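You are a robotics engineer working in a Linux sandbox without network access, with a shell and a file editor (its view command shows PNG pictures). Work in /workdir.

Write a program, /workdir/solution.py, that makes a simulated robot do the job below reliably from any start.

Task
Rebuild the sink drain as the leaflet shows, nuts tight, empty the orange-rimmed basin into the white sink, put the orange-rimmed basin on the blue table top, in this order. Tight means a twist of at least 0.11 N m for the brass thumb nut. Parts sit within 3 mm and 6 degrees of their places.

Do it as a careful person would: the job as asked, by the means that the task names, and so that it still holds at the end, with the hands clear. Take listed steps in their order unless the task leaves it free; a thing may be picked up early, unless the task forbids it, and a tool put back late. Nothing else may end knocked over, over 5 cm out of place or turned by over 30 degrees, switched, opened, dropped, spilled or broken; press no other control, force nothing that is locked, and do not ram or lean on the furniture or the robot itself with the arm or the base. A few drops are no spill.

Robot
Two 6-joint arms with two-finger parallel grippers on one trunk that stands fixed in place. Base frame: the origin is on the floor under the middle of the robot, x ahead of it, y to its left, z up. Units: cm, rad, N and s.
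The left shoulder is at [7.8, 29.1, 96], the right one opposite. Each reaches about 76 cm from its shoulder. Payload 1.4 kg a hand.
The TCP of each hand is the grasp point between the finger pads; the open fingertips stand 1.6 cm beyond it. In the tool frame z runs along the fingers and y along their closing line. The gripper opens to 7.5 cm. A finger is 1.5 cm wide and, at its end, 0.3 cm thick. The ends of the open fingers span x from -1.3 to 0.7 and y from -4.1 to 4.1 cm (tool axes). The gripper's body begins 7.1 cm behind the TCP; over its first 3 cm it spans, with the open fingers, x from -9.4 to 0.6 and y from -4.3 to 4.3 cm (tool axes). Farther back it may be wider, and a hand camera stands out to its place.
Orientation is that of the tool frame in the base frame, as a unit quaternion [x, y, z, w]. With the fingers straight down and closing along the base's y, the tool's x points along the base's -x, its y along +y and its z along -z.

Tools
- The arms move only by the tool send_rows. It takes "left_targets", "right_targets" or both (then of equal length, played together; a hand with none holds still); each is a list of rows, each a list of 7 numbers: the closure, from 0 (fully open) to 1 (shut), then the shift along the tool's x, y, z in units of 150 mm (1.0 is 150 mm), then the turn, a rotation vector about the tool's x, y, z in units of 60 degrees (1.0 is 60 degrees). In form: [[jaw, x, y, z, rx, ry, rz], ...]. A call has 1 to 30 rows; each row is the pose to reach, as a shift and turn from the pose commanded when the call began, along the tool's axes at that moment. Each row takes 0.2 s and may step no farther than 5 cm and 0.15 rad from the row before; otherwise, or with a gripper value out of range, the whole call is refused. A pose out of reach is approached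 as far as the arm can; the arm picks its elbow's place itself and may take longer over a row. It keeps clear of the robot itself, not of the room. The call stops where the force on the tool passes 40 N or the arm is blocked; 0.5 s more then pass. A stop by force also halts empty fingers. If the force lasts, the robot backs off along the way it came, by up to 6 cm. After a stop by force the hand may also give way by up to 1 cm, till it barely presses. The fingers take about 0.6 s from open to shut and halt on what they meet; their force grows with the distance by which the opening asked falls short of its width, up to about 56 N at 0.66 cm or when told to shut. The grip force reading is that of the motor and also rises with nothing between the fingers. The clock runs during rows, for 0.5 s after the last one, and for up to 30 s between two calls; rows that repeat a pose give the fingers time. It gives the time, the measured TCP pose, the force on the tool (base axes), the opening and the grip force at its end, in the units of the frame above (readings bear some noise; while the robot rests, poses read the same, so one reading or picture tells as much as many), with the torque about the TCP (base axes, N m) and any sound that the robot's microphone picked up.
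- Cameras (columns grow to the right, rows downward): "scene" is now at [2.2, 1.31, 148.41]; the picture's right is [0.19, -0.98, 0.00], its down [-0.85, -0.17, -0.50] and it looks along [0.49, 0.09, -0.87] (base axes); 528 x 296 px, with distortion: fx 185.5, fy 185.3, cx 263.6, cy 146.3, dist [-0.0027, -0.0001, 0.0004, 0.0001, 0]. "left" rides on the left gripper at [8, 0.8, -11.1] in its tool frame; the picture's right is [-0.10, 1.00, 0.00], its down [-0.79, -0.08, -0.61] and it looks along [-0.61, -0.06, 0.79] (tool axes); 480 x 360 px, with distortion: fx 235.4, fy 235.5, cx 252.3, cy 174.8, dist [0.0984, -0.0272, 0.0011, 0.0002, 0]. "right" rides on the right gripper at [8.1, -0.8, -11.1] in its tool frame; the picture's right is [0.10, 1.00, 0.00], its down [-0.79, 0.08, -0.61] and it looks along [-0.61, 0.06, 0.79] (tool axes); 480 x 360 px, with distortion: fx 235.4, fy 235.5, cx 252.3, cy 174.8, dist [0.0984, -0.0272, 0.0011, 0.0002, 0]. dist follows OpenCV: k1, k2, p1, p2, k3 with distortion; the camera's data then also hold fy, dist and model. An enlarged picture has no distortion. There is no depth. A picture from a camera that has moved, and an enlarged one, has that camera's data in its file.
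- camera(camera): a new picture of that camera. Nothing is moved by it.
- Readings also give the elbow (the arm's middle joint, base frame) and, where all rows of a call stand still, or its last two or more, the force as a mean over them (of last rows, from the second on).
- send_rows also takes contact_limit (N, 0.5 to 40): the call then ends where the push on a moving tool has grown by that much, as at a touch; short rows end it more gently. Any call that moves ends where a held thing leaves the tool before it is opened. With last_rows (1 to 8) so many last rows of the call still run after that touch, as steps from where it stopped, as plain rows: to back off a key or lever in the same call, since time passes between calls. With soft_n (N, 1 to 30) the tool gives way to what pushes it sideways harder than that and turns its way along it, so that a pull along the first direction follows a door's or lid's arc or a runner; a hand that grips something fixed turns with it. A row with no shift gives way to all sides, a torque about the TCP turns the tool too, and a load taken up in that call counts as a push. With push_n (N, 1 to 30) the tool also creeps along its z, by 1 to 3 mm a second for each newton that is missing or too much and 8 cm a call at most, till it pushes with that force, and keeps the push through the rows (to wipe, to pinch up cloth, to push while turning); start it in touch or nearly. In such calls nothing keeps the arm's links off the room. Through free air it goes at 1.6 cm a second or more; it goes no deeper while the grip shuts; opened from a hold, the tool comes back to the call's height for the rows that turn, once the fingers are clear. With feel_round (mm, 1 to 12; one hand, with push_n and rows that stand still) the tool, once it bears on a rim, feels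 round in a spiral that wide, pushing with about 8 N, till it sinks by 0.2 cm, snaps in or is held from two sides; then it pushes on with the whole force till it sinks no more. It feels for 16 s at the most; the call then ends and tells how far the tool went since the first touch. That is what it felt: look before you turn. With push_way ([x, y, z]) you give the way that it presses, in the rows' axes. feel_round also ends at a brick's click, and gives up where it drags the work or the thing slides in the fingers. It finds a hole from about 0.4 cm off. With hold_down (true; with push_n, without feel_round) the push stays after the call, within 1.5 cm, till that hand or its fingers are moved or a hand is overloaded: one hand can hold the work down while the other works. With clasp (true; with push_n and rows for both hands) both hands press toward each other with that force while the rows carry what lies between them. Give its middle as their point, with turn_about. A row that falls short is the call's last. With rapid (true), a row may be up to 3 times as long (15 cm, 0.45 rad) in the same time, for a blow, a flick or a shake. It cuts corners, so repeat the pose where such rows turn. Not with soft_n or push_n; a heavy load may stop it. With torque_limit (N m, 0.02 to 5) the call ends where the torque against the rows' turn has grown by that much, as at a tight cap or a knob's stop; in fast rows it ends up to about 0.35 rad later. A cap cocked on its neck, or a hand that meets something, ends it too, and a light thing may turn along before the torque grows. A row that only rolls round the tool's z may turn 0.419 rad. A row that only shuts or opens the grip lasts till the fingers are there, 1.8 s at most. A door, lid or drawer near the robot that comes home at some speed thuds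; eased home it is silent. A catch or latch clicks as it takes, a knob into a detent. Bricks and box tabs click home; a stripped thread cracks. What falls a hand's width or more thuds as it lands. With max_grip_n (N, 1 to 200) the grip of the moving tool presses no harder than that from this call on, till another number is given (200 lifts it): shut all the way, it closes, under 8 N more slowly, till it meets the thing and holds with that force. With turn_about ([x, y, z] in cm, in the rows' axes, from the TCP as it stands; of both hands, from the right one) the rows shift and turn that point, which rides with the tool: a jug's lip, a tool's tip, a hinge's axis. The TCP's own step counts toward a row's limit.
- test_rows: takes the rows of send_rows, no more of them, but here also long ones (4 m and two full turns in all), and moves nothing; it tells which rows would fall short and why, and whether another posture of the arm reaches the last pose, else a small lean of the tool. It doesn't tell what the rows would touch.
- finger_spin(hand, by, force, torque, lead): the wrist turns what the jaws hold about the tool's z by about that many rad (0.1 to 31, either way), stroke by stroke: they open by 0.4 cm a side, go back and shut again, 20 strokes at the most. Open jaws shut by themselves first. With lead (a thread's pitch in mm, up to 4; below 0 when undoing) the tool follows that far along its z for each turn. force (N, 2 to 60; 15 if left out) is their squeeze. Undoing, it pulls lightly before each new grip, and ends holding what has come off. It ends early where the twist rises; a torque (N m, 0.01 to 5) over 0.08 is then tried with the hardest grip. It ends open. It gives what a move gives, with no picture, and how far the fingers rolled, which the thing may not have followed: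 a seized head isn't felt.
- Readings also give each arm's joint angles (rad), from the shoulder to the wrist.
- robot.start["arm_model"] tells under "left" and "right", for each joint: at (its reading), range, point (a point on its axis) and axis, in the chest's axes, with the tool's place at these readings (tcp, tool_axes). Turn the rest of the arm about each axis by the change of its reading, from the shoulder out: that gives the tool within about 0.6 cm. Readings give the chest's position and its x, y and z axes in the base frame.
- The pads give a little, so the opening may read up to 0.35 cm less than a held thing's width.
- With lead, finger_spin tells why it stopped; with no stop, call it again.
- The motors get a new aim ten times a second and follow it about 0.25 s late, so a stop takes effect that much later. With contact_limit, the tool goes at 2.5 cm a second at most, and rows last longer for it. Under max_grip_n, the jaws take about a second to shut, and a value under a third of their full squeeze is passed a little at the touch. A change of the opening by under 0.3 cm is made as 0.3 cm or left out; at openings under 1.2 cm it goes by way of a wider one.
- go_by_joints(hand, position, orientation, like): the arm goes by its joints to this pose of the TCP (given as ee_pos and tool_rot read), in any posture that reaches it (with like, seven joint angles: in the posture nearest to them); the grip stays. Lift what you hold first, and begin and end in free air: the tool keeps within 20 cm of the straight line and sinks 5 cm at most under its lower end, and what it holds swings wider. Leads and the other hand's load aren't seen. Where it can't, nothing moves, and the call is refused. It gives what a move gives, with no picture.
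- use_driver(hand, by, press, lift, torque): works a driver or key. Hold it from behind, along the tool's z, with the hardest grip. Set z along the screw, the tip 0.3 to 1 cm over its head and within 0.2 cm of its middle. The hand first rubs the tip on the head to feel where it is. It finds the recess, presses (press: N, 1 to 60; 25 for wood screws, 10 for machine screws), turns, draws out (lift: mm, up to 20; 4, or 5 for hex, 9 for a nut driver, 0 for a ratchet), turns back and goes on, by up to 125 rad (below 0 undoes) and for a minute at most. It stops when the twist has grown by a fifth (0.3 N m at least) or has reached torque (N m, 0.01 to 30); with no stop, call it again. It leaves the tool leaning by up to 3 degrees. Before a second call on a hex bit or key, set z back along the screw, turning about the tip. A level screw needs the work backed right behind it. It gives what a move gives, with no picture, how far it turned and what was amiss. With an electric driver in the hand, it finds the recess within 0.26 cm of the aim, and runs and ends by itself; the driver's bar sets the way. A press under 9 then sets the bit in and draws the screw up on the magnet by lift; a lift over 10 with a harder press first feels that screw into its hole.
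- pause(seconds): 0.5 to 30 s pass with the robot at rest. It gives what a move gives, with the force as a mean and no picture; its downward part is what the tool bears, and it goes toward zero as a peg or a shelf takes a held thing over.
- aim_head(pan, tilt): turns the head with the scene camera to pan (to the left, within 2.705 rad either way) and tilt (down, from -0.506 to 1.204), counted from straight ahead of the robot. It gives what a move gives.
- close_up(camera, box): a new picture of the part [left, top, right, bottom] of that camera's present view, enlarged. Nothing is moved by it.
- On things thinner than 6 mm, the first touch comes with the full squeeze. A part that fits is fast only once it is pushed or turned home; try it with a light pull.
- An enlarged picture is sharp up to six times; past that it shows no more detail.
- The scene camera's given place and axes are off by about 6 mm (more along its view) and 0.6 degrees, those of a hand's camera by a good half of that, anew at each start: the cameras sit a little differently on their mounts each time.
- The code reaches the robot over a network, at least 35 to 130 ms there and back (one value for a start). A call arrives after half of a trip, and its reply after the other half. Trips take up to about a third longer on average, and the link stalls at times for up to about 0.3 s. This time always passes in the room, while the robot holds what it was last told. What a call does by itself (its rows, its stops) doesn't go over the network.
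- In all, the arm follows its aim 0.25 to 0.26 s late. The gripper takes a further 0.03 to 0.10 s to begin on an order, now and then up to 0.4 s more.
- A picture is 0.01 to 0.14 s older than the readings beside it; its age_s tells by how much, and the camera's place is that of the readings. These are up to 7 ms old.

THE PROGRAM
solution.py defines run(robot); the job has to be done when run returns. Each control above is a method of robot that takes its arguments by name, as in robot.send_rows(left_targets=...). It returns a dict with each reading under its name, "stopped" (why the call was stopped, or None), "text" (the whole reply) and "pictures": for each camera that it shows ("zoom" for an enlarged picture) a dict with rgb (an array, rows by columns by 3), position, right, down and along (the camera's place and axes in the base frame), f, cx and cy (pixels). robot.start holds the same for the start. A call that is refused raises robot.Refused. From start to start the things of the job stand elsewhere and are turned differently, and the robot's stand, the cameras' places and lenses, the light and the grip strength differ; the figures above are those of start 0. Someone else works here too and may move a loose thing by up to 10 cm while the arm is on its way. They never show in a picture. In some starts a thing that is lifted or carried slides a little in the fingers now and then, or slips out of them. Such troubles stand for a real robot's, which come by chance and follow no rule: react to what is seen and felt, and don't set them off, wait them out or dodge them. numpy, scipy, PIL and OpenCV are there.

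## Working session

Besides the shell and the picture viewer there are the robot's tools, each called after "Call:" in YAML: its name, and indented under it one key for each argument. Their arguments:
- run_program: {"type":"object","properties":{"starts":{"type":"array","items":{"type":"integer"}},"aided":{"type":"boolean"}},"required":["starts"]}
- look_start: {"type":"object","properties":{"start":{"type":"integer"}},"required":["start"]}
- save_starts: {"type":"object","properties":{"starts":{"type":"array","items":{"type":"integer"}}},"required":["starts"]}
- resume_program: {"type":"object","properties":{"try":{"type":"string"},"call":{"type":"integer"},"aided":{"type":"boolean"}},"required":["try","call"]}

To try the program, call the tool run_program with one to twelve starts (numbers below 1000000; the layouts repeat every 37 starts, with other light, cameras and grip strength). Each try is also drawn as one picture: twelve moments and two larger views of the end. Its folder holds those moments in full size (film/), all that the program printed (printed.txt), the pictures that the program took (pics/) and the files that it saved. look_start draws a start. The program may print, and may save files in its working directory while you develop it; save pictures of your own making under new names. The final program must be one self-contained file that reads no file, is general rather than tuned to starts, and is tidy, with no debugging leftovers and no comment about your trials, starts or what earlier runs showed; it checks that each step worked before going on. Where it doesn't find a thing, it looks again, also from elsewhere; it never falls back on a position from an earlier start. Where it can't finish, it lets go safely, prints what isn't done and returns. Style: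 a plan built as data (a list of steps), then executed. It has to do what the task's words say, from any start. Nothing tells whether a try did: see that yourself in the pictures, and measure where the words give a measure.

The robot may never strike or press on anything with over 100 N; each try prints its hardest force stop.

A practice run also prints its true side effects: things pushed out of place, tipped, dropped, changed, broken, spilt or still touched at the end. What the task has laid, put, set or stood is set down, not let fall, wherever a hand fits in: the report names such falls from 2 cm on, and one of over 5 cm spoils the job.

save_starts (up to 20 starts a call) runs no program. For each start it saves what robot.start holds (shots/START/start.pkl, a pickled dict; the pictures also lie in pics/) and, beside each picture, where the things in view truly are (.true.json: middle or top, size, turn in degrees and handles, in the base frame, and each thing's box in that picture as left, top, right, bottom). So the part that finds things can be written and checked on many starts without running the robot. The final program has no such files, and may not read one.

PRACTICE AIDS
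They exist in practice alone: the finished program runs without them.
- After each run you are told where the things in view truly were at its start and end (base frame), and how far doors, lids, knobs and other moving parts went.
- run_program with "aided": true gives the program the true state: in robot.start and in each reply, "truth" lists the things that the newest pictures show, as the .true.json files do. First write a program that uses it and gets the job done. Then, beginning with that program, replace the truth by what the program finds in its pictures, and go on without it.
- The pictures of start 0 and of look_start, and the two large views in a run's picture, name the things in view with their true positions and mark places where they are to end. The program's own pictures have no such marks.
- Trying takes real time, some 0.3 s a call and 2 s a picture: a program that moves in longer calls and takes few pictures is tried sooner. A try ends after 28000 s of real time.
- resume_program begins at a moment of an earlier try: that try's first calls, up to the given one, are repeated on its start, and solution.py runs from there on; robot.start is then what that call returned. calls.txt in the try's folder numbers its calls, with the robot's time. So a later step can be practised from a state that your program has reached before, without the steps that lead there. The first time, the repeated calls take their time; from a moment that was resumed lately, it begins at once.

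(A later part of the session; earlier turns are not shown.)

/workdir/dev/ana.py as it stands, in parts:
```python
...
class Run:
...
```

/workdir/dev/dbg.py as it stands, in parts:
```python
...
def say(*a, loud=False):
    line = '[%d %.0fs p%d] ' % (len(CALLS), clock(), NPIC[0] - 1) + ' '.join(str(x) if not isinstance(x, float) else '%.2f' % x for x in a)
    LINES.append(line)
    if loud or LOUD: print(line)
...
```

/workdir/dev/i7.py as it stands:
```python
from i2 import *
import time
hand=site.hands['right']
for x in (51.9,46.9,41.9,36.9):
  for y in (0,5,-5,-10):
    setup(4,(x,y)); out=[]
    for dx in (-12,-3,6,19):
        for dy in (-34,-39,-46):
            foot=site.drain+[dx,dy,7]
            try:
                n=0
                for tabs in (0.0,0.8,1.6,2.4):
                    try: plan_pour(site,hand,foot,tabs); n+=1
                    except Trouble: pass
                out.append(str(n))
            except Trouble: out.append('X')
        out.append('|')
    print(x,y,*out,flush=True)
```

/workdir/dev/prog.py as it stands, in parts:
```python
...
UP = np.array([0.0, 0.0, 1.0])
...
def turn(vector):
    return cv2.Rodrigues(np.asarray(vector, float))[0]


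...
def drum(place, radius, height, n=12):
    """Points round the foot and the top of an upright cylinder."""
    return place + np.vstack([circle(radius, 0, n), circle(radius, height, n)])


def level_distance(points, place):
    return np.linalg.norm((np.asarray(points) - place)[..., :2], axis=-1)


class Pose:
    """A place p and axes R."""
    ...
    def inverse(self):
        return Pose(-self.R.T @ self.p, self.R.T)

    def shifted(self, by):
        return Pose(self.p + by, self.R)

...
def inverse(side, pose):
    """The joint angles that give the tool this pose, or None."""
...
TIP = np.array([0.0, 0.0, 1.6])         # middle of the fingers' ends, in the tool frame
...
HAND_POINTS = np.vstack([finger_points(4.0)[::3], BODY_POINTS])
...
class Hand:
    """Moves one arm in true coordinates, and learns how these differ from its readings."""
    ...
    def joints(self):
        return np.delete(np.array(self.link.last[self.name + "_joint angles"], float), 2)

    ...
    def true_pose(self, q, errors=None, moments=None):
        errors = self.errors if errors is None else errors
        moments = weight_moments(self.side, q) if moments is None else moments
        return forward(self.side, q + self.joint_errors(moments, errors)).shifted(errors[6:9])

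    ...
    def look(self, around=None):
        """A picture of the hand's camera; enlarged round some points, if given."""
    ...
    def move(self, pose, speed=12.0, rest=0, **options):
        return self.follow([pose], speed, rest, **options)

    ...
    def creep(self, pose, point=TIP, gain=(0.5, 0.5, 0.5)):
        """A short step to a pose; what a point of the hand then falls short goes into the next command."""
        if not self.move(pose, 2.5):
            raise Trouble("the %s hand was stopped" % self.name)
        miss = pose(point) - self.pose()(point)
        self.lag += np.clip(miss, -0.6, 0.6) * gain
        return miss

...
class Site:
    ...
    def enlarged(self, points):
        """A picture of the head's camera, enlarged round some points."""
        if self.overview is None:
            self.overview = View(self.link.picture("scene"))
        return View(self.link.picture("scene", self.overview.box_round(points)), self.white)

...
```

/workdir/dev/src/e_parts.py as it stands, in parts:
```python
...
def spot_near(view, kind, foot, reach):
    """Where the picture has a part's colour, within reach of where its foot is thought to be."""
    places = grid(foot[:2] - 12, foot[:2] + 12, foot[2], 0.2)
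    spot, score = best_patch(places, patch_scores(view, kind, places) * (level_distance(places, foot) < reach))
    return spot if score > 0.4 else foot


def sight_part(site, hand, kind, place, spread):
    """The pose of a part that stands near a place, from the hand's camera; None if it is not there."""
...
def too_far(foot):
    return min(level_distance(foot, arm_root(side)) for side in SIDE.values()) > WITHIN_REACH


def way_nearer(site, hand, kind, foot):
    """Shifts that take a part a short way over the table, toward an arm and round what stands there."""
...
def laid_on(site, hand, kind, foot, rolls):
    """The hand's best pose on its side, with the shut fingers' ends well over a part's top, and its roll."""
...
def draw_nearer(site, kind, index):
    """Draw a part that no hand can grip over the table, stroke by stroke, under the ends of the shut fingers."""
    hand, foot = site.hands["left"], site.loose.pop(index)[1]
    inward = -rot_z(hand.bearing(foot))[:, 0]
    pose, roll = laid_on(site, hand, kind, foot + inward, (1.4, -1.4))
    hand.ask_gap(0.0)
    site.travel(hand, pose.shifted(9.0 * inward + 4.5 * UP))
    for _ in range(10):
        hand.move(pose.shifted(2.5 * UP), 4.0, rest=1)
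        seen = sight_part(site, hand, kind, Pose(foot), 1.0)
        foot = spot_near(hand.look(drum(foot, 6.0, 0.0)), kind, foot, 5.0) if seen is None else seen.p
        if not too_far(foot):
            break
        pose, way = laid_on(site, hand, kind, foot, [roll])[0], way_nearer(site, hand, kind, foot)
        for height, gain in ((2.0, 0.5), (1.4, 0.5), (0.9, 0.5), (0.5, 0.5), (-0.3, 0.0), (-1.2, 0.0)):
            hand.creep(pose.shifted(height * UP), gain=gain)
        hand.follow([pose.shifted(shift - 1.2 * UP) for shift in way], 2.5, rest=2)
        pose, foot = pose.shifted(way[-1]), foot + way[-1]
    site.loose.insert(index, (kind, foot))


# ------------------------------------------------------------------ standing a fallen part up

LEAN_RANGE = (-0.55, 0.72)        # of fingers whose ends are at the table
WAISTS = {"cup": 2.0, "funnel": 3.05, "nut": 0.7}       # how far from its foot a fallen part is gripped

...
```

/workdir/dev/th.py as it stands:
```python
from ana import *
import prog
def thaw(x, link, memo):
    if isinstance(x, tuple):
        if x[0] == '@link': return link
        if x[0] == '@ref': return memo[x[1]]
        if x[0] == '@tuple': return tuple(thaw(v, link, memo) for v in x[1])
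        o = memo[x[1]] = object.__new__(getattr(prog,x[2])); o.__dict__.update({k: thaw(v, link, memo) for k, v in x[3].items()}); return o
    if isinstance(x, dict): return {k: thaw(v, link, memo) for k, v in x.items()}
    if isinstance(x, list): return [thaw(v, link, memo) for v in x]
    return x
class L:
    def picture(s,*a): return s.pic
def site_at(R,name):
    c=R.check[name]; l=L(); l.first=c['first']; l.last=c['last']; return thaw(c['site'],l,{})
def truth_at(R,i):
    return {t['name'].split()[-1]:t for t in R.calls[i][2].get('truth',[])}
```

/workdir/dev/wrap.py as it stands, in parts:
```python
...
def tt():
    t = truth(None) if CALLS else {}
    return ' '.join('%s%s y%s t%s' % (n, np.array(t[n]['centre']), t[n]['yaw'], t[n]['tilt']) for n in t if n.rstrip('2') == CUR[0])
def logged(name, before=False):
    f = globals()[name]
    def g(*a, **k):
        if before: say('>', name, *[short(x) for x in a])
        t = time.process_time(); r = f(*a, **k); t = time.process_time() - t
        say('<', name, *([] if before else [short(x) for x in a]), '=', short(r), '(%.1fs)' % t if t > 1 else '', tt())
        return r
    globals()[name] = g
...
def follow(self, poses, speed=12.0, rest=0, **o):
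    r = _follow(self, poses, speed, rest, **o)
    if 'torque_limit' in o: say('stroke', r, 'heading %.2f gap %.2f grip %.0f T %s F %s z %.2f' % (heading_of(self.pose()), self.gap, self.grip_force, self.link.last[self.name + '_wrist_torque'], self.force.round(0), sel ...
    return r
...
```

```bash
cd /workdir/dev; pkill -f i7.py; python3 - <<'E'
p='src/e_parts.py'; s=open(p).read()
a=s.index("    for _ in range(10):\n        hand.move(pose.shifted(2.5 * UP), 4.0, rest=1)"); b=s.index("# ------------------------------------------------------------------ standing a fallen part up")
new='''    try:
        for _ in range(10):
            hand.move(pose.shifted(2.5 * UP), 4.0, rest=1)
            seen = sight_part(site, hand, kind, Pose(foot), 1.0)
            foot = spot_near(hand.look(drum(foot, 6.0, 0.0)), kind, foot, 5.0) if seen is None else seen.p
            if not too_far(foot):
                break
            pose, way = laid_on(site, hand, kind, foot, [roll])[0], way_nearer(site, hand, kind, foot)
            for height, gain in ((2.0, 0.5), (1.4, 0.5), (0.9, 0.5), (0.5, 0.5), (-0.3, 0.0), (-1.2, 0.0)):
                hand.creep(pose.shifted(height * UP), gain=gain)
            hand.follow([pose.shifted(shift - 1.2 * UP) for shift in way], 2.5, rest=2)
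            pose, foot = pose.shifted(way[-1]), foot + way[-1]
    finally:
        site.loose.insert(index, (kind, foot))
        hand.follow([pose.shifted(3.0 * UP), pose.shifted(9.0 * inward + 4.5 * UP)], 5.0)


'''
s=s[:a]+new+s[b:]
open(p,'w').write(s)
E
cat > s8.py <<'E'
logged('draw_nearer', True); logged('laid_on'); logged('spot_near')
SITE = [None]
_dn = draw_nearer
def draw_nearer(site, *a):
    SITE[0] = site
    try: return _dn(site, *a)
    finally: SITE[0] = None
_f2 = Hand.follow
def follow2(self, poses, speed=12.0, rest=0, **o):
    drag = SITE[0] is not None and len(poses) == 9 and speed == 2.5
    if drag: SITE[0].enlarged(drum(self.pose()(TIP) - [3, 0, 0], 9.0, 3.0))
    r = _f2(self, poses, speed, rest, **o)
    if drag:
        say('DRAG', r, 'tip', self.pose()(TIP), 'want', poses[-1](TIP), 'F', self.force, 'q', self.joints(), tt())
        self.look(drum(self.pose()(TIP) - UP, 3.0, 2.0))
    return r
Hand.follow = follow2
E
./build.sh dbg.py wrap.py s4.py s8.py; python3 unused.py
```

```text
unused def tr 2428
always given fit tilt
never given fit rims
always given follow speed
always given __init__ p
always given __init__ R
always given __init__ white
2563 lines; >120: 20 >130: 19 546
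```

Call:
run_program:
  starts: [24,61,98,135,35,72,21,33]
  aided: true

```text
start 24: the program ran to its end; ended at 1414 s after 772 calls; force stops 0; side effects: none; picture: runs/059_start24/film.png
truly, at the start (base frame, cm): teal trap cup middle [58.2, 27.4, 76.0], turned 48.0 degrees; orange float ball middle [30.4, 24.5, 75.1], turned -30.0 degrees; black seal ring middle [39.9, 19.4, 74.4], turned -101.0 degrees; blue dip funnel middle [59.9, 13.6, 75.7], turned -36.0 degrees; yellow hair sieve middle [50.9, 15.7, 74.7], turned -77.0 degrees; cream drain grate middle [47.1, 47.9, 75.1], turned 101.0 degrees; brass thumb nut middle [43.6, 38.2, 74.7], turned 8.0 degrees; brass thumb nut middle [77.3, 8.8, 74.7], turned -86.0 degrees; orange-rimmed basin middle [48.8, -35.3, 79.8], turned 46.0 degrees; blue table top top [62.9, -5.0, 74.0], turned -90.0 degrees; grey ball rest middle [35.9, 28.0, 74.2], turned -90.0 degrees
truly, at the end (base frame, cm): orange float ball middle [51.9, -5.0, 60.8], turned 0.0 degrees; black seal ring middle [52.1, -5.0, 64.5], turned -150.0 degrees; blue dip funnel middle [52.0, -5.2, 64.0], turned -58.0 degrees; yellow hair sieve middle [52.0, -5.2, 65.5], turned -29.0 degrees; cream drain grate middle [51.8, -5.0, 67.5], turned 90.0 degrees; brass thumb nut middle [51.9, -1.1, 67.5], turned -32.0 degrees; brass thumb nut middle [51.9, -8.9, 67.5], turned -126.0 degrees; orange-rimmed basin middle [48.6, -36.0, 79.8], turned 44.0 degrees; blue table top top [62.9, -5.0, 74.0], turned -90.0 degrees; grey ball rest middle [35.9, 28.0, 74.2], turned -90.0 degrees
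truly, parts that move: long wall tap lever turns from 0 (shut) to 80 (open) degrees: 0 at the start, 0 to 0 on the way, 0 at the end
Going at it again, as the left hand was stopped.
Going at it again, as the grate does not stand where it was seen.
Going at it again, as the nut slipped out of the fingers.
Going at it again, as the nut does not stand where it was seen.
Going at it again, as the nut stood too far away.
[772 1413s p135] DONE

start 61: the program ran to its end; ended at 1259 s after 666 calls; force stops 0; side effects: none; picture: runs/059_start61/film.png
truly, at the start (base frame, cm): teal trap cup middle [58.2, 27.4, 76.0], turned 48.0 degrees; orange float ball middle [30.4, 24.5, 75.1], turned -30.0 degrees; black seal ring middle [39.9, 19.4, 74.4], turned -101.0 degrees; blue dip funnel middle [59.9, 13.6, 75.7], turned -36.0 degrees; yellow hair sieve middle [50.8, 15.8, 74.7], turned -77.0 degrees; cream drain grate middle [47.1, 47.9, 75.1], turned 101.0 degrees; brass thumb nut middle [43.6, 38.2, 74.7], turned 8.0 degrees; brass thumb nut middle [77.3, 8.8, 74.7], turned -86.0 degrees; orange-rimmed basin middle [48.8, -35.3, 79.8], turned 46.0 degrees; blue table top top [62.9, -5.0, 74.0], turned -90.0 degrees; grey ball rest middle [35.9, 28.0, 74.2], turned -90.0 degrees
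truly, at the end (base frame, cm): teal trap cup middle [51.9, -5.1, 61.3], turned 47.0 degrees; orange float ball middle [51.9, -5.1, 60.8], turned -19.0 degrees; black seal ring middle [51.8, -4.9, 64.5], turned 171.0 degrees; blue dip funnel middle [51.9, -5.0, 64.0], turned -60.0 degrees; yellow hair sieve middle [51.9, -5.2, 65.5], turned -29.0 degrees; cream drain grate middle [51.8, -5.0, 67.5], turned 90.0 degrees; brass thumb nut middle [51.9, -1.1, 67.5], turned -57.0 degrees; brass thumb nut middle [51.9, -8.9, 67.5], turned -84.0 degrees; orange-rimmed basin middle [48.5, -35.7, 79.8], turned 43.0 degrees; blue table top top [62.9, -5.0, 74.0], turned -90.0 degrees; grey ball rest middle [35.9, 28.0, 74.2], turned -90.0 degrees
truly, parts that move: long wall tap lever turns from 0 (shut) to 80 (open) degrees: 0 at the start, 0 to 0 on the way, 0 at the end
Going at it again, as the ring needs another grip.
Going at it again, as the nut stood too far away.
[666 1259s p128] DONE

start 98: the program ran to its end; ended at 1241 s after 636 calls; force stops 0; side effects: spilled 399 ml or g; something was spilt; picture: runs/059_start98/film.png
truly, at the start (base frame, cm): teal trap cup middle [58.2, 27.4, 76.0], turned 48.0 degrees; orange float ball middle [30.4, 24.5, 75.1], turned -30.0 degrees; black seal ring middle [39.9, 19.4, 74.4], turned -101.0 degrees; blue dip funnel middle [59.9, 13.6, 75.7], turned -36.0 degrees; yellow hair sieve middle [50.8, 15.8, 74.7], turned -77.0 degrees; cream drain grate middle [47.1, 47.9, 75.1], turned 101.0 degrees; brass thumb nut middle [43.6, 38.2, 74.7], turned 8.0 degrees; brass thumb nut middle [77.3, 8.8, 74.7], turned -86.0 degrees; orange-rimmed basin middle [48.8, -35.3, 79.8], turned 46.0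 degrees; blue table top top [62.9, -5.0, 74.0], turned -90.0 degrees; grey ball rest middle [35.9, 28.0, 74.2], turned -90.0 degrees
truly, at the end (base frame, cm): orange float ball middle [51.9, -5.2, 60.8], turned -15.0 degrees; black seal ring middle [51.8, -5.0, 64.5], turned -179.0 degrees; yellow hair sieve middle [51.9, -5.0, 65.5], turned -29.0 degrees; cream drain grate middle [51.8, -5.0, 67.5], turned 90.0 degrees; brass thumb nut middle [51.9, -1.1, 67.5], turned -87.0 degrees; brass thumb nut middle [51.9, -8.9, 67.5], turned -57.0 degrees; orange-rimmed basin middle [12.2, -81.6, 5.8], turned 67.0 degrees; blue table top top [62.9, -5.0, 74.0], turned -90.0 degrees; grey ball rest middle [35.9, 28.0, 74.2], turned -90.0 degrees
truly, parts that move: long wall tap lever turns from 0 (shut) to 80 (open) degrees: 0 at the start, 0 to 0 on the way, 0 at the end
Going at it again, as the ring needs another grip.
Going at it again, as the nut stood too far away.
Going at it again, as the basin was not found.
Going at it again, as the basin was not found.
Going at it again, as the basin was not found.
[636 1240s p124] FAILED empty the basin into the sink the basin was not found

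start 135: the program ran to its end; ended at 1332 s after 676 calls; force stops 1, the hardest at 40 N; side effects: none; picture: runs/059_start135/film.png
truly, at the start (base frame, cm): teal trap cup middle [58.2, 27.4, 76.0], turned 48.0 degrees; orange float ball middle [30.4, 24.5, 75.1], turned -30.0 degrees; black seal ring middle [39.9, 19.4, 74.4], turned -101.0 degrees; blue dip funnel middle [59.9, 13.6, 75.7], turned -36.0 degrees; yellow hair sieve middle [50.9, 15.7, 74.7], turned -77.0 degrees; cream drain grate middle [47.1, 47.9, 75.1], turned 101.0 degrees; brass thumb nut middle [43.6, 38.2, 74.7], turned 8.0 degrees; brass thumb nut middle [77.3, 8.8, 74.7], turned -86.0 degrees; orange-rimmed basin middle [48.8, -35.3, 79.8], turned 46.0 degrees; blue table top top [62.9, -5.0, 74.0], turned -90.0 degrees; grey ball rest middle [35.9, 28.0, 74.2], turned -90.0 degrees
truly, at the end (base frame, cm): teal trap cup middle [51.8, -5.0, 61.3], turned 30.0 degrees; orange float ball middle [52.0, -5.0, 60.8], turned -14.0 degrees; black seal ring middle [52.0, -4.9, 64.5], turned -94.0 degrees; blue dip funnel middle [52.0, -5.1, 64.0], turned -58.0 degrees; yellow hair sieve middle [51.9, -5.1, 65.5], turned -29.0 degrees; cream drain grate middle [51.8, -5.1, 67.5], turned 91.0 degrees; brass thumb nut middle [51.9, -1.1, 67.5], turned -82.0 degrees; brass thumb nut middle [51.9, -8.9, 67.5], turned -35.0 degrees; orange-rimmed basin middle [48.4, -35.9, 79.8], turned 44.0 degrees; blue table top top [62.9, -5.0, 74.0], turned -90.0 degrees; grey ball rest middle [35.9, 28.0, 74.2], turned -90.0 degrees
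truly, parts that move: long wall tap lever turns from 0 (shut) to 80 (open) degrees: 0 at the start, 0 to 0 on the way, 0 at the end
Going at it again, as the ring needs another grip.
Going at it again, as the nut stood too far away.
[676 1331s p130] DONE

start 35: the program ran to its end; ended at 1139 s after 546 calls; force stops 0; side effects: none; picture: runs/059_start35/film.png
truly, at the start (base frame, cm): teal trap cup middle [30.0, 36.0, 76.0], turned -106.0 degrees; orange float ball middle [56.8, 27.0, 75.1], turned -14.0 degrees; black seal ring middle [34.3, 22.8, 74.4], turned -153.0 degrees; blue dip funnel middle [58.6, 36.6, 75.7], turned -139.0 degrees; yellow hair sieve middle [49.8, 34.7, 74.7], turned 89.0 degrees; cream drain grate middle [47.1, 25.0, 75.1], turned 173.0 degrees; brass thumb nut middle [43.9, 40.9, 74.7], turned -107.0 degrees; brass thumb nut middle [39.9, 39.3, 74.7], turned 152.0 degrees; orange-rimmed basin middle [56.2, -38.9, 79.8], turned -152.0 degrees; blue table top top [62.9, 0.0, 74.0], turned -90.0 degrees; grey ball rest middle [35.9, 33.0, 74.2], turned -90.0 degrees
truly, at the end (base frame, cm): teal trap cup middle [51.9, 0.0, 61.3], turned -163.0 degrees; black seal ring middle [51.7, 0.0, 64.5], turned 162.0 degrees; blue dip funnel middle [51.8, 0.0, 64.0], turned 170.0 degrees; yellow hair sieve middle [51.7, -0.1, 65.5], turned 5.0 degrees; cream drain grate middle [51.8, 0.1, 67.5], turned 91.0 degrees; brass thumb nut middle [51.9, -3.9, 67.5], turned 137.0 degrees; brass thumb nut middle [51.9, 3.9, 67.5], turned 73.0 degrees; orange-rimmed basin middle [56.2, -39.3, 79.8], turned -154.0 degrees; blue table top top [62.9, 0.0, 74.0], turned -90.0 degrees; grey ball rest middle [35.9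, 33.0, 74.2], turned -90.0 degrees
Going at it again, as the ring is not seated.
[546 1139s p98] DONE

start 72: the program ran to its end; ended at 1081 s after 516 calls; force stops 0; side effects: none; picture: runs/059_start72/film.png
truly, at the start (base frame, cm): teal trap cup middle [30.0, 36.0, 76.0], turned -106.0 degrees; orange float ball middle [56.8, 27.0, 75.1], turned -14.0 degrees; black seal ring middle [34.3, 22.8, 74.4], turned -153.0 degrees; blue dip funnel middle [58.6, 36.6, 75.7], turned -139.0 degrees; yellow hair sieve middle [49.8, 34.7, 74.7], turned 89.0 degrees; cream drain grate middle [47.1, 25.0, 75.1], turned 173.0 degrees; brass thumb nut middle [43.9, 40.9, 74.7], turned -107.0 degrees; brass thumb nut middle [39.9, 39.3, 74.7], turned 152.0 degrees; orange-rimmed basin middle [56.2, -38.9, 79.8], turned -152.0 degrees; blue table top top [62.9, 0.0, 74.0], turned -90.0 degrees; grey ball rest middle [35.9, 33.0, 74.2], turned -90.0 degrees
truly, at the end (base frame, cm): teal trap cup middle [51.9, 0.1, 61.3], turned -152.0 degrees; orange float ball middle [52.1, 0.1, 60.8], turned -60.0 degrees; black seal ring middle [51.8, 0.0, 64.5], turned -125.0 degrees; yellow hair sieve middle [51.9, -0.1, 65.5], turned 47.0 degrees; cream drain grate middle [51.9, 0.0, 67.5], turned 90.0 degrees; brass thumb nut middle [51.9, -3.9, 67.5], turned 138.0 degrees; brass thumb nut middle [51.9, 3.9, 67.5], turned 85.0 degrees; orange-rimmed basin middle [56.0, -39.8, 79.8], turned -155.0 degrees; blue table top top [62.9, 0.0, 74.0], turned -90.0 degrees; grey ball rest middle [35.9, 33.0, 74.2], turned -90.0 degrees
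[516 1080s p94] DONE

start 21: the program ran to its end; ended at 1029 s after 516 calls; force stops 0; side effects: none; picture: runs/059_start21/film.png
truly, at the start (base frame, cm): teal trap cup middle [55.3, 26.7, 76.0], turned 176.0 degrees; orange float ball middle [22.6, 50.6, 75.1], turned 100.0 degrees; black seal ring middle [27.0, 31.0, 74.4], turned 53.0 degrees; blue dip funnel middle [48.1, 57.6, 75.7], turned 110.0 degrees; yellow hair sieve middle [48.1, 27.0, 74.7], turned 5.0 degrees; cream drain grate middle [52.4, 38.1, 75.1], turned -93.0 degrees; brass thumb nut middle [34.6, 41.8, 74.7], turned -99.0 degrees; brass thumb nut middle [41.4, 32.6, 74.7], turned 134.0 degrees; orange-rimmed basin middle [50.0, -36.9, 79.8], turned 6.0 degrees; blue table top top [52.9, 5.0, 74.0], turned -90.0 degrees; grey ball rest middle [25.9, 38.0, 74.2], turned -90.0 degrees
truly, at the end (base frame, cm): teal trap cup middle [41.9, 4.9, 61.3], turned 156.0 degrees; black seal ring middle [41.9, 5.0, 64.5], turned -66.0 degrees; blue dip funnel middle [41.9, 5.0, 64.0], turned 41.0 degrees; yellow hair sieve middle [41.9, 5.0, 65.5], turned -94.0 degrees; cream drain grate middle [41.9, 4.9, 67.5], turned -88.0 degrees; brass thumb nut middle [41.9, 1.1, 67.5], turned -175.0 degrees; brass thumb nut middle [41.9, 8.9, 67.5], turned 72.0 degrees; orange-rimmed basin middle [50.1, -37.2, 79.8], turned 5.0 degrees; blue table top top [52.9, 5.0, 74.0], turned -90.0 degrees; grey ball rest middle [25.9, 38.0, 74.2], turned -90.0 degrees
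Going at it again, as the funnel is not seated.
Going at it again, as the funnel hangs in the drain.
[516 1028s p98] DONE

start 33: the program ran to its end; ended at 1019 s after 460 calls; force stops 0; side effects: none; picture: runs/059_start33/film.png
truly, at the start (base frame, cm): teal trap cup middle [18.8, 19.0, 76.0], turned -146.0 degrees; orange float ball middle [41.0, 25.7, 75.1], turned -98.0 degrees; black seal ring middle [25.6, 45.1, 74.4], turned -106.0 degrees; blue dip funnel middle [50.4, 13.6, 75.7], turned -108.0 degrees; yellow hair sieve middle [45.6, 32.4, 74.7], turned -56.0 degrees; cream drain grate middle [32.6, 31.5, 75.1], turned 98.0 degrees; brass thumb nut middle [33.7, 17.8, 74.7], turned 90.0 degrees; brass thumb nut middle [20.7, 34.1, 74.7], turned 143.0 degrees; orange-rimmed basin middle [45.5, -45.0, 79.8], turned 86.0 degrees; blue table top top [47.9, -5.0, 74.0], turned -90.0 degrees; grey ball rest middle [20.9, 28.0, 74.2], turned -90.0 degrees
truly, at the end (base frame, cm): teal trap cup middle [36.9, -5.0, 61.3], turned -172.0 degrees; orange float ball middle [36.9, -5.0, 60.8], turned -167.0 degrees; black seal ring middle [36.8, -5.1, 64.5], turned 110.0 degrees; blue dip funnel middle [36.8, -5.1, 64.0], turned -144.0 degrees; yellow hair sieve middle [36.8, -5.1, 65.5], turned -109.0 degrees; cream drain grate middle [36.8, -5.0, 67.5], turned 90.0 degrees; brass thumb nut middle [36.9, -1.1, 67.5], turned 54.0 degrees; brass thumb nut middle [36.9, -8.9, 67.5], turned -155.0 degrees; orange-rimmed basin middle [45.4, -45.7, 79.8], turned 82.0 degrees; blue table top top [47.9, -5.0, 74.0], turned -90.0 degrees; grey ball rest middle [20.9, 28.0, 74.2], turned -90.0 degrees
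truly, parts that move: long wall tap lever turns from 0 (shut) to 80 (open) degrees: 0 at the start, 0 to 0 on the way, 0 at the end
[460 1018s p88] DONE
```

View /workdir/runs/059_start98/film.png

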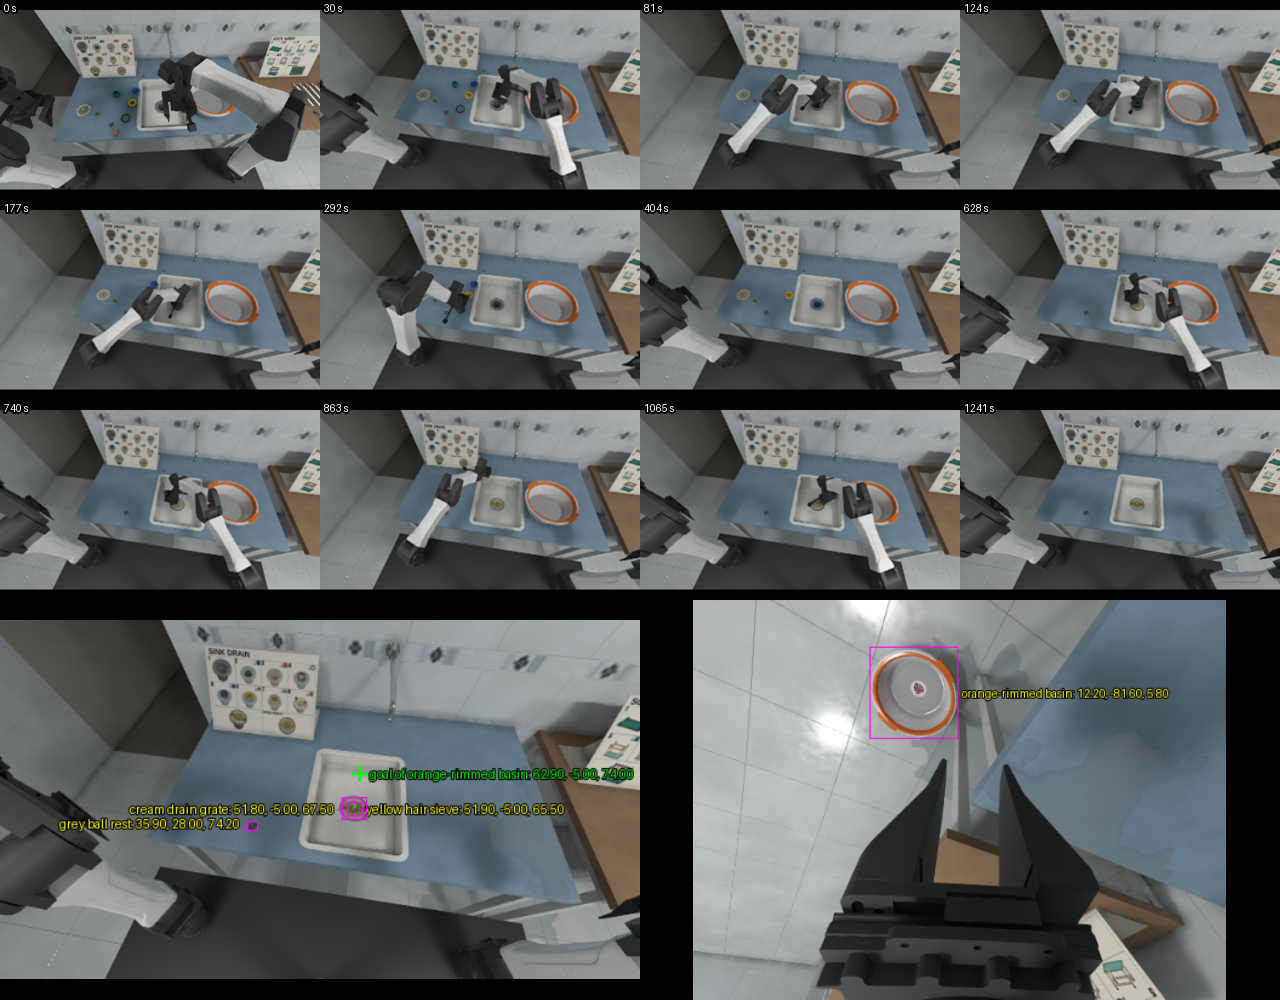

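```bash
cd /workdir; cp dev/src/e_parts.py /tmp/e_parts_59.py
cd dev; python3 - <<'E'
from th import *
R=Run('59.98'); last=None
for i,c in enumerate(R.calls):
    t=truth_at(R,i).get('basin')
    if t:
        cur=(tuple(t['centre']),t['tilt'])
        if cur!=last: print(i,c[0],c[2].get('clock'),cur,[k for k in c[1]]); last=cur
E
grep -n "stopped\|>>" ../runs/059_start135/lines.txt | cut -c1-260 | tail -20; echo; grep -n ">>" ../runs/059_start98/lines.txt | cut -c1-260 | tail -20
```

```text
0 aim_head 1.3 ((48.8, -35.3, 79.8), 0) ['pan', 'tilt']
626 send_rows 1238.7 ((5.3, -75.6, 10.9), 40) ['right_targets']
627 send_rows 1239.7 ((11.8, -82.1, 5.9), 0) ['right_targets']
628 close_up None ((11.7, -81.6, 6.0), 1) ['camera', 'box']
629 close_up None ((12.3, -81.4, 6.0), 1) ['camera', 'box']
630 close_up None ((12.3, -81.8, 5.9), 0) ['camera', 'box']
631 close_up None ((12.2, -81.5, 5.9), 0) ['camera', 'box']
632 close_up None ((12.2, -81.6, 5.8), 0) ['camera', 'box']
559:[409 780s p77]   >> send_rows stopped in row 20 (right hand): the torque grew by the amount asked; the commanded pose is now the measured one
562:[412 788s p77]   >> send_rows stopped in row 4 (right hand): the torque grew by the amount asked; the commanded pose is now the measured one
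774:[615 1232s p116]   >> send_rows stopped in row 10 (right hand): the torque grew by the amount asked; the commanded pose is now the measured one
777:[618 1240s p116]   >> send_rows stopped in row 11 (right hand): the torque grew by the amount asked; the commanded pose is now the measured one
798:[635 1270s p119]   >> send_rows stopped in row 1 (right hand): the force on the tool passed its limit at 40 N (the readings are from after the stop); the commanded pose is now the measured one

566:[414 776s p77]   >> send_rows stopped in row 12 (right hand): the torque grew by the amount asked; the commanded pose is now the measured one
569:[417 784s p77]   >> send_rows stopped in row 13 (right hand): the torque grew by the amount asked; the commanded pose is now the measured one
784:[621 1220s p116]   >> send_rows stopped in row 22 (right hand): the torque grew by the amount asked; the commanded pose is now the measured one
787:[624 1229s p116]   >> send_rows stopped in row 8 (right hand): the torque grew by the amount asked; the commanded pose is now the measured one
793:[627 1239s p116]   >> send_rows heard: thud
```

```bash
cd /workdir/dev; sed -n 775,800p ../runs/059_start98/lines.txt | cut -c1-230; python3 - <<'E'
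from th import *
R=Run('59.98')
for i in range(618,629):
    c=R.calls[i]; r=c[2]; T=truth_at(R,i)
    print(i,c[0],r.get('clock'),len(c[1].get('right_targets',[])),r.get('right_ee_pos'),r.get('right_joint angles'),r.get('right_force'),r.get('right_elbow'),[(k,T[k]['centre']) for k in T if k=='basin'])
print(R.calls[626][2]['text'])
E
echo; sed -n 785,810p ../runs/059_start135/lines.txt | cut -c1-260
```

```text
[608 1148s p116] creep r tip [51.56 -8.22 67.53] miss [ 0.02 -0.08 -0.04] F [-0.  0.  1.] gap 3.17  nut[51.9 -1.1 67.5] y-88.0 t0 nut2[51.9 -8.9 67.7] y-25.0 t0
[609 1157s p116] stroke True heading -0.96 gap 1.61 grip 22 T [-0.03, 0.1, 0.04] F [-3. -1.  2.] z 67.41 nut[51.9 -1.1 67.5] y-88.0 t0 nut2[51.9 -8.9 67.6] y171.0 t0
[611 1164s p116] creep r tip [51.57 -8.25 67.47] miss [ 0.   -0.04 -0.02] F [ 1.  1. -1.] gap 3.22  nut[51.9 -1.1 67.5] y-88.0 t0 nut2[51.9 -8.9 67.6] y173.0 t0
[612 1174s p116] stroke True heading -0.95 gap 1.70 grip 24 T [0.0, -0.06, 0.03] F [-4. -2.  1.] z 67.38 nut[51.9 -1.1 67.5] y-88.0 t0 nut2[51.9 -8.9 67.6] y16.0 t0
[614 1182s p116] creep r tip [51.61 -8.31 67.4 ] miss [-0.03  0.01  0.02] F [-1. -0. -0.] gap 3.19  nut[51.9 -1.1 67.5] y-88.0 t0 nut2[51.9 -8.9 67.6] y16.0 t0
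[615 1189s p116] stroke True heading -0.96 gap 1.61 grip 23 T [0.09, 0.18, 0.04] F [ 4.  1. -0.] z 67.44 nut[51.9 -1.1 67.5] y-88.0 t0 nut2[51.9 -8.9 67.6] y-146.0 t0
[617 1197s p116] creep r tip [51.62 -8.14 67.37] miss [-0.04 -0.16  0.02] F [0. 2. 1.] gap 3.22  nut[51.9 -1.1 67.5] y-88.0 t0 nut2[51.9 -8.9 67.6] y-146.0 t0
[618 1205s p116] stroke True heading -0.96 gap 1.70 grip 23 T [-0.1, 0.13, 0.04] F [-0. -0.  1.] z 67.42 nut[51.9 -1.1 67.5] y-88.0 t0 nut2[51.9 -8.9 67.5] y53.0 t0
[620 1213s p116] creep r tip [51.43 -8.32 67.38] miss [ 0.14  0.02 -0.03] F [-0. -1.  0.] gap 3.19  nut[51.9 -1.1 67.5] y-87.0 t0 nut2[51.9 -8.9 67.5] y53.0 t0
[621 1220s p116]   >> send_rows stopped in row 22 (right hand): the torque grew by the amount asked; the commanded pose is now the measured one
[621 1220s p116] stroke False heading -0.14 gap 1.63 grip 22 T [0.0, 0.02, -0.07] F [1. 2. 0.] z 67.45 nut[51.9 -1.1 67.5] y-87.0 t0 nut2[51.9 -8.9 67.5] y-53.0 t0
[623 1226s p116] creep r tip [51.59 -8.18 67.42] miss [-0.01 -0.12 -0.1 ] F [-1. -1.  1.] gap 3.22  nut[51.9 -1.1 67.5] y-87.0 t0 nut2[51.9 -8.9 67.5] y-53.0 t0
[624 1229s p116]   >> send_rows stopped in row 8 (right hand): the torque grew by the amount asked; the commanded pose is now the measured one
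[624 1229s p116] stroke False heading 1.34 gap 1.63 grip 23 T [0.03, 0.02, -0.03] F [-2. -1.  0.] z 67.38 nut[51.9 -1.1 67.5] y-87.0 t0 nut2[51.9 -8.9 67.5] y-57.0 t0
[625 1230s p116] set_gap r 3.20 -> 3.22 0N nut[51.9 -1.1 67.5] y-87.0 t0 nut2[51.9 -8.9 67.5] y-57.0 t0
[626 1232s p116] CHECK 11 call 626
[626 1232s p116] ===== empty the basin into the sink
[626 1232s p116] > grip_basin 
[627 1239s p116]   >> send_rows heard: thud
[629 1240s p117] < basin_in  p117 = None  basin[ 11.7 -81.6   6. ] y54.0 t1
[630 1240s p118] < basin_in  p118 = None  basin[ 12.3 -81.4   6. ] y58.0 t1
[630 1240s p118] TROUBLE the basin was not found basin[ 12.3 -81.4   6. ] y58.0 t1
[630 1240s p118] > set_basin_down 
[630 1240s p118] < set_basin_down = None  basin[ 12.3 -81.4   6. ] y58.0 t1
[630 1240s p118] > grip_basin 
[631 1240s p119] < basin_in  p119 = None  basin[ 12.3 -81.8   5.9] y62.0 t0
618 send_rows 1212.0 29 [51.59, -9.07, 68.62] [0.422, 1.253, 0.0, 1.011, 0.824, 1.297, -1.367] [-1.7, -1.2, 1.0] [30.72, -18.9, 104.31] [('basin', [48.8, -35.3, 79.8])]
619 send_rows 1212.8 1 [51.6, -9.07, 68.64] [0.422, 1.253, 0.0, 1.011, 0.824, 1.297, -1.365] [-0.2, -1.1, 0.4] [30.72, -18.9, 104.31] [('basin', [48.8, -35.3, 79.8])]
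620 send_rows 1219.9 29 [51.74, -8.43, 68.72] [0.454, 1.169, 0.0, 1.196, 0.513, 1.763, 0.609] [0.6, 1.6, 0.5] [29.59, -18.4, 106.31] [('basin', [48.8, -35.3, 79.8])]
621 send_rows 1224.9 21 [51.69, -8.81, 68.68] [0.428, 1.267, 0.0, 0.977, 0.85, 1.297, -1.374] [-1.5, -0.9, -0.7] [30.71, -18.69, 103.91] [('basin', [48.8, -35.3, 79.8])]
622 send_rows 1225.7 1 [51.76, -8.93, 68.69] [0.424, 1.267, 0.0, 0.977, 0.848, 1.297, -1.374] [-1.2, -0.6, 0.7] [30.81, -18.78, 103.9] [('basin', [48.8, -35.3, 79.8])]
623 send_rows 1229.0 29 [51.63, -8.9, 68.64] [0.426, 1.199, 0.0, 1.131, 0.623, 1.356, -0.853] [-1.8, -0.9, 0.1] [30.19, -19.01, 105.61] [('basin', [48.8, -35.3, 79.8])]
624 send_rows 1230.2 2 [51.69, -8.92, 68.66] [0.426, 1.199, 0.0, 1.131, 0.621, 1.356, -0.859] [-1.2, 0.7, 0.4] [30.19, -19.01, 105.61] [('basin', [48.8, -35.3, 79.8])]
625 send_rows 1232.0 6 [51.47, -9.13, 73.83] [0.424, 1.084, 0.0, 1.136, 0.74, 1.354, -0.862] [-2.0, -0.6, 0.1] [29.1, -19.59, 108.37] [('basin', [48.8, -35.3, 79.8])]
626 send_rows 1238.7 30 [17.6, -52.39, 97.32] [-1.084, 0.087, 0.0, 1.761, 1.288, 1.583, -0.003] [1.2, -2.4, 1.8] [8.01, -33.8, 122.29] [('basin', [5.3, -75.6, 10.9])]
627 send_rows 1239.7 2 [15.8, -51.98, 97.76] [-1.145, 0.045, 0.0, 1.789, 1.306, 1.588, 0.031] [0.1, -0.3, 0.3] [7.31, -32.91, 122.39] [('basin', [11.8, -82.1, 5.9])]
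628 close_up None 0 None None None None [('basin', [11.7, -81.6, 6.0])]
clock: 1238.7
left_ee_pos: [16.07, 51.98, 97.54]
left_tool_rot: [-0.529, 0.849, 0.006, 0.015]
left_force: [0.3, -0.4, 0.4]
left_wrist_torque: [0.0, 0.0, 0.01]
left_finger_gap: 3.17
left_grasp_force: 0.1
left_joint angles: [-1.141, 0.024, 0.0, 1.815, 1.272, 1.564, -0.026]
left_elbow: [7.11, 32.39, 122.39]
right_ee_pos: [17.6, -52.39, 97.32]
right_tool_rot: [0.515, 0.857, -0.007, -0.001]
right_force: [1.2, -2.4, 1.8]
right_wrist_torque: [0.02, -0.01, -0.01]
right_finger_gap: 3.22
right_grasp_force: 0.1
right_joint angles: [-1.084, 0.087, 0.0, 1.761, 1.288, 1.583, -0.003]
right_elbow: [8.01, -33.8, 122.29]
right joints allow a turn about the tool's z of: [2.094, -2.094]
chest position: [0.01, -0.02, 96.0]
chest axes: [[1.0, 0.0, 0.0], [0.0, 1.0, 0.0], [0.0, 0.0, 1.0]]
head pan, tilt: [0.148, 1.0]
heard: thud

[623 1250s p117] < basin_in  p117 = [ 49.14 -35.5   74.57]  basin[ 48.7 -35.5  79.8] y47.0 t0
[623 1250s p117] < find_basin  = [ 49.14 -35.5   74.  ]  basin[ 48.7 -35.5  79.8] y47.0 t0
      fit#138 p118 basin at [ 49.21 -36.4   73.99] d [ 0.07  0.   -0.01] tilt [0.4 0.8] sup 0.98 seen 0.89 err 0.00
      fit#139 p118 basin at [ 49.22 -36.4   73.98] d [ 0. -0. -0.] tilt [0.4 0.8] sup 0.98 seen 0.89 err 0.00
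[626 1256s p118] < basin_in  p118 = [ 49.22 -36.4   73.98]  basin[ 48.7 -35.5  79.8] y47.0 t0
[626 1256s p118] < plan_pour  R [ 49.22 -36.4   73.98] 0.79 = (2.16 (-2.62 -0.92 4.00)) (1.4s) basin[ 48.7 -35.5  79.8] y47.0 t0
[628 1262s p118] creep r tip [ 40.36 -22.9   87.4 ] miss [-0.02 -0.18 -0.18] F [ 0. -0.  1.] gap 5.01  basin[ 48.7 -35.5  79.8] y47.0 t0
      fit#140 p119 basin at [ 48.65 -36.29  74.5 ] d [-0.57  0.11  0.52] tilt [0.5 0.1] sup 0.92 seen 0.48 err 0.00
[630 1263s p119] creep r tip [ 40.33 -23.7   86.68] miss [-0.06 -0.01 -0.13] F [ 0. -1.  1.] gap 5.01  basin[ 48.7 -35.5  79.8] y47.0 t0
[631 1265s p119] creep r tip [ 41.07 -24.7   85.02] miss [-0.13 -0.02 -0.07] F [2. 2. 1.] gap 5.01  basin[ 48.7 -35.5  79.8] y47.0 t0
[632 1266s p119] creep r tip [ 41.68 -25.76  83.44] miss [-0.06  0.03 -0.08] F [-0. -0.  0.] gap 5.01  basin[ 48.7 -35.5  79.8] y47.0 t0
[633 1268s p119] creep r tip [ 42.23 -26.64  81.93] miss [-0.01  0.01 -0.01] F [ 0.  1. -0.] gap 5.01  basin[ 48.7 -35.5  79.8] y47.0 t0
[634 1269s p119] creep r tip [ 42.7  -27.37  80.74] miss [ 0.03 -0.02 -0.  ] F [-0.  0.  2.] gap 5.01  basin[ 48.7 -35.5  79.8] y47.0 t0
[635 1270s p119]   >> send_rows stopped in row 1 (right hand): the force on the tool passed its limit at 40 N (the readings are from after the stop); the commanded pose is now the measured one
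[635 1270s p119] set_gap r 0.00 -> 1.92 60N basin[ 48.3 -35.9  80.5] y44.0 t4
[635 1270s p119] < grip_basin = (-2.62 -0.92 4.00) (1.8s) basin[ 48.3 -35.9  80.5] y44.0 t4
[636 1272s p119] carry True n2 miss [ 0.13 -0.05  0.11] 0.012 lag 1.5 F [ 1.  0. -4.] gap 1.92 w 4.2 held [ 48.45 -36.17  74.25] ax[ 0.5 -0.5] basin[ 48.3 -35.9  80.5] y44.0 t4
[637 1273s p119] carry True n2 miss [0.19 0.05 0.11] 0.009 lag 2.9 F [ 0.  1. -3.] gap 1.92 w 4.2 held [ 48.38 -36.31  74.29] ax[ 0.5 -0.3] basin[ 48.2 -35.9  80.5] y44.0 t4
[638 1274s p119] carry True n2 miss [0.1  0.24 0.07] 0.011 lag 4.2 F [ 0.  0. -7.] gap 1.92 w 4.2 held [ 48.46 -36.63  75.68] ax[0.1 0.4] basin[ 48.2 -36.3  81.8] y44.0 t5
[639 1275s p119] carry True n3 miss [0.01 0.19 0.09] 0.010 lag 4.2 F [-0. -0. -6.] gap 1.92 w 4.2 held [ 48.6  -36.57  77.01] ax[-0.1  0.5] basin[ 48.3 -36.2  83.1] y44.0 t5
      fit#141 p120 basin at [ 48.97 -36.72  77.76] d [ 0.39 -0.25  0.74] tilt [-3.1  2.4] sup 0.51 seen 0.21 err 0.00
[640 1275s p120] sight_basin_held sup 0.51 seen 0.21 swing [-1.1  3.   0. ] tilt 3.9 basin[ 48.3 -36.2  83.1] y44.0 t5
[641 1277s p120] carry True n4 miss [0.17 0.12 0.24] 0.016 lag 4.2 F [ 0.  0. -7.] gap 1.92 w 3.9 held [ 48.42 -36.54  79.38] ax[0.2 0.9] basin[ 48.  -35.9  84.7] y44.0 t2
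      fit#142 p121 basin at [ 48.42 -36.47  79.42] d [-0.    0.01 -0.01] tilt [0.1 0.7] sup 0.53 seen 0.21 err 0.00
[642 1277s p121] sight_basin_held sup 0.53 seen 0.21 swing [-1.1  3.   0. ] tilt 0.8 basin[ 48.  -35.9  84.7] y44.0 t2
[643 1279s p121] carry True n8 miss [0.31 0.02 0.23] 0.013 lag 3.7 F [-1. -2. -6.] gap 1.92 w 3.4 held [ 47.66 -23.82  79.02] ax[0.7 0.1] basin[ 47.3 -23.4  84.3] y55.0 t2
```

```bash
cd /workdir/dev; cat > j3.py <<'E'
from th import *
R=Run('59.98'); site=site_at(R,'11'); h=site.hands['right']
print(site.drain,h.errors.round(3))
cmd=h.command
basin=np.array([48.8,-35.3,74.0])+(site.drain-[51.9,-5,67])
for ci in (626,627):
  for r in R.calls[ci][1]['right_targets']:
    P=cmd@Pose(np.array(r[1:4])*15,turn(np.array(r[4:])*np.pi/3)); q=inverse(-1,P); T=h.true_pose(q)
    pts=T(HAND_POINTS); d=level_distance(pts,basin); c=np.maximum(d-16,pts[:,2]-85.6); k=c.argmin()
    print(ci,T(TIP),'cam',T(h.mount.p),'q',q,'clear %.1f'%c[k],HAND_POINTS[k])
  cmd=P
E
python3 j3.py; ls ../runs/059_start98/film
```

```text
[51.74 -4.62 67.  ] [ 0.01 -0.01  0.   -0.   -0.02 -0.03  0.11 -0.35  0.29  0.    0.   -0.    0.    0.32 -0.24 -0.32 -0.   -0.   -0.  ]
626 [51.69 -8.21 74.77] cam [ 49.74 -19.41  84.33] q [ 0.43  1.05  1.12  0.79  1.35 -0.85] clear -1.6 [  9.5   0.  -11.1]
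626 [51.69 -8.21 76.55] cam [ 49.74 -19.41  86.11] q [ 0.43  1.02  1.1   0.83  1.35 -0.85] clear -0.3 [ 8.  -2.1 -9.7]
626 [51.69 -8.21 78.32] cam [ 49.74 -19.41  87.88] q [ 0.43  0.99  1.08  0.88  1.35 -0.85] clear 1.1 [ 8.   2.1 -9.7]
626 [51.69 -8.21 80.1 ] cam [ 49.74 -19.41  89.66] q [ 0.43  0.97  1.04  0.94  1.35 -0.85] clear 2.9 [ 8.   2.1 -9.7]
626 [ 52.36 -11.47  80.1 ] cam [ 49.44 -22.34  89.79] q [ 0.36  0.95  1.08  0.93  1.36 -0.82] clear 3.0 [ 8.  -2.1 -9.7]
626 [ 52.08 -13.25  82.8 ] cam [ 48.7  -23.93  92.56] q [ 0.33  0.89  1.09  0.99  1.37 -0.8 ] clear 3.2 [ 0.79 -2.   -4.06]
626 [ 51.8  -15.03  85.51] cam [ 47.96 -25.49  95.33] q [ 0.3   0.83  1.07  1.06  1.37 -0.78] clear 2.3 [ 0.72 -2.68 -0.7 ]
626 [ 52.35 -16.5   87.18] cam [ 48.06 -26.72  97.07] q [ 0.27  0.84  1.    1.13  1.38 -0.76] clear 1.6 [ 0.7 -2.3  1.6]
626 [ 52.89 -17.97  88.86] cam [ 48.17 -27.93  98.82] q [ 0.24  0.86  0.9   1.22  1.38 -0.75] clear 3.0 [ 0.7 -2.3  1.6]
626 [ 52.77 -21.16  88.86] cam [ 47.23 -30.55  98.96] q [ 0.17  0.83  0.95  1.2   1.39 -0.71] clear 3.0 [ 0.7 -2.3  1.6]
626 [ 52.39 -24.29  88.87] cam [ 46.09 -33.03  99.1 ] q [ 0.11  0.79  1.01  1.19  1.4  -0.68] clear 3.0 [ 0.7 -2.3  1.6]
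626 [ 51.77 -27.33  88.87] cam [ 44.79 -35.36  99.24] q [ 0.05  0.76  1.07  1.17  1.41 -0.64] clear 3.0 [ 0.7 -2.3  1.6]
626 [ 50.92 -30.27  88.87] cam [ 43.32 -37.53  99.38] q [-0.02  0.73  1.12  1.15  1.42 -0.6 ] clear 3.0 [ 0.7 -2.3  1.6]
626 [ 49.85 -33.08  88.87] cam [ 41.72 -39.51  99.51] q [-0.08  0.7   1.18  1.14  1.43 -0.57] clear 3.0 [ 0.7 -2.3  1.6]
626 [ 48.58 -35.75  88.87] cam [ 40.   -41.31  99.65] q [-0.14  0.66  1.23  1.12  1.44 -0.53] clear 3.0 [ 0.7 -2.3  1.6]
626 [ 47.12 -38.26  88.87] cam [ 38.18 -42.92  99.78] q [-0.21  0.63  1.29  1.11  1.45 -0.5 ] clear 3.0 [ 0.7 -2.3  1.6]
626 [ 45.5  -40.59  88.87] cam [ 36.29 -44.32  99.91] q [-0.27  0.6   1.34  1.1   1.46 -0.46] clear 3.0 [ 0.7 -2.3  1.6]
626 [ 43.72 -42.74  88.86] cam [ 34.33 -45.53 100.04] q [-0.33  0.56  1.4   1.08  1.47 -0.43] clear 3.0 [ 0.7 -2.3  1.6]
626 [ 41.8  -44.7   88.85] cam [ 32.34 -46.53 100.16] q [-0.4   0.53  1.45  1.07  1.48 -0.39] clear 3.0 [ 0.7 -2.3  1.6]
626 [ 39.78 -46.45  88.84] cam [ 30.33 -47.34 100.27] q [-0.46  0.49  1.51  1.06  1.49 -0.36] clear 3.0 [ 0.7 -2.3  1.6]
626 [ 37.66 -48.    89.72] cam [ 28.32 -47.94 101.27] q [-0.52  0.45  1.53  1.08  1.5  -0.32] clear 3.9 [ 0.7 -2.3  1.6]
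626 [ 35.47 -49.33  90.58] cam [ 26.33 -48.35 102.25] q [-0.59  0.41  1.56  1.1   1.51 -0.29] clear 5.0 [-0.65 -2.    1.6 ]
626 [ 33.23 -50.44  91.4 ] cam [ 24.38 -48.57 103.18] q [-0.65  0.37  1.59  1.13  1.52 -0.25] clear 6.0 [-0.65  2.3   1.6 ]
626 [ 30.96 -51.34  92.17] cam [ 22.48 -48.62 104.07] q [-0.71  0.33  1.61  1.15  1.53 -0.22] clear 6.7 [-0.65  2.3   1.6 ]
626 [ 28.67 -52.02  92.91] cam [ 20.66 -48.49 104.91] q [-0.78  0.29  1.64  1.17  1.54 -0.18] clear 7.9 [-0.65  2.3   1.6 ]
626 [ 26.4  -52.49  93.6 ] cam [ 18.92 -48.21 105.7 ] q [-0.84  0.24  1.67  1.2   1.54 -0.14] clear 9.7 [-1.49  2.42  0.7 ]
626 [ 24.15 -52.75  94.25] cam [ 17.28 -47.78 106.45] q [-0.9   0.2   1.69  1.22  1.55 -0.11] clear 11.3 [-2.77  2.68 -0.7 ]
626 [ 21.95 -52.82  94.85] cam [ 15.75 -47.22 107.14] q [-0.97  0.16  1.72  1.24  1.56 -0.07] clear 12.9 [-3.89  3.07 -1.9 ]
626 [ 19.82 -52.69  95.41] cam [ 14.35 -46.55 107.79] q [-1.03  0.12  1.75  1.26  1.57 -0.04] clear 14.8 [ 0.76  3.25 -2.4 ]
626 [ 17.76 -52.38  95.93] cam [ 13.07 -45.77 108.38] q [-1.09  0.08  1.77  1.29  1.58 -0.  ] clear 16.0 [ 0.79  3.76 -4.06]
627 [ 15.8  -51.91  96.4 ] cam [ 11.93 -44.91 108.92] q [-1.15  0.03  1.8   1.31  1.59  0.03] clear 17.2 [ 0.79  3.76 -4.06]
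627 [ 15.8  -51.91  96.4 ] cam [ 11.93 -44.91 108.92] q [-1.15  0.03  1.8   1.31  1.59  0.03] clear 17.2 [ 0.79  3.76 -4.06]
00_0s.png
01_30s.png
02_81s.png
03_124s.png
04_177s.png
05_292s.png
06_404s.png
07_628s.png
08_740s.png
09_863s.png
10_1065s.png
11_1241s.png
```

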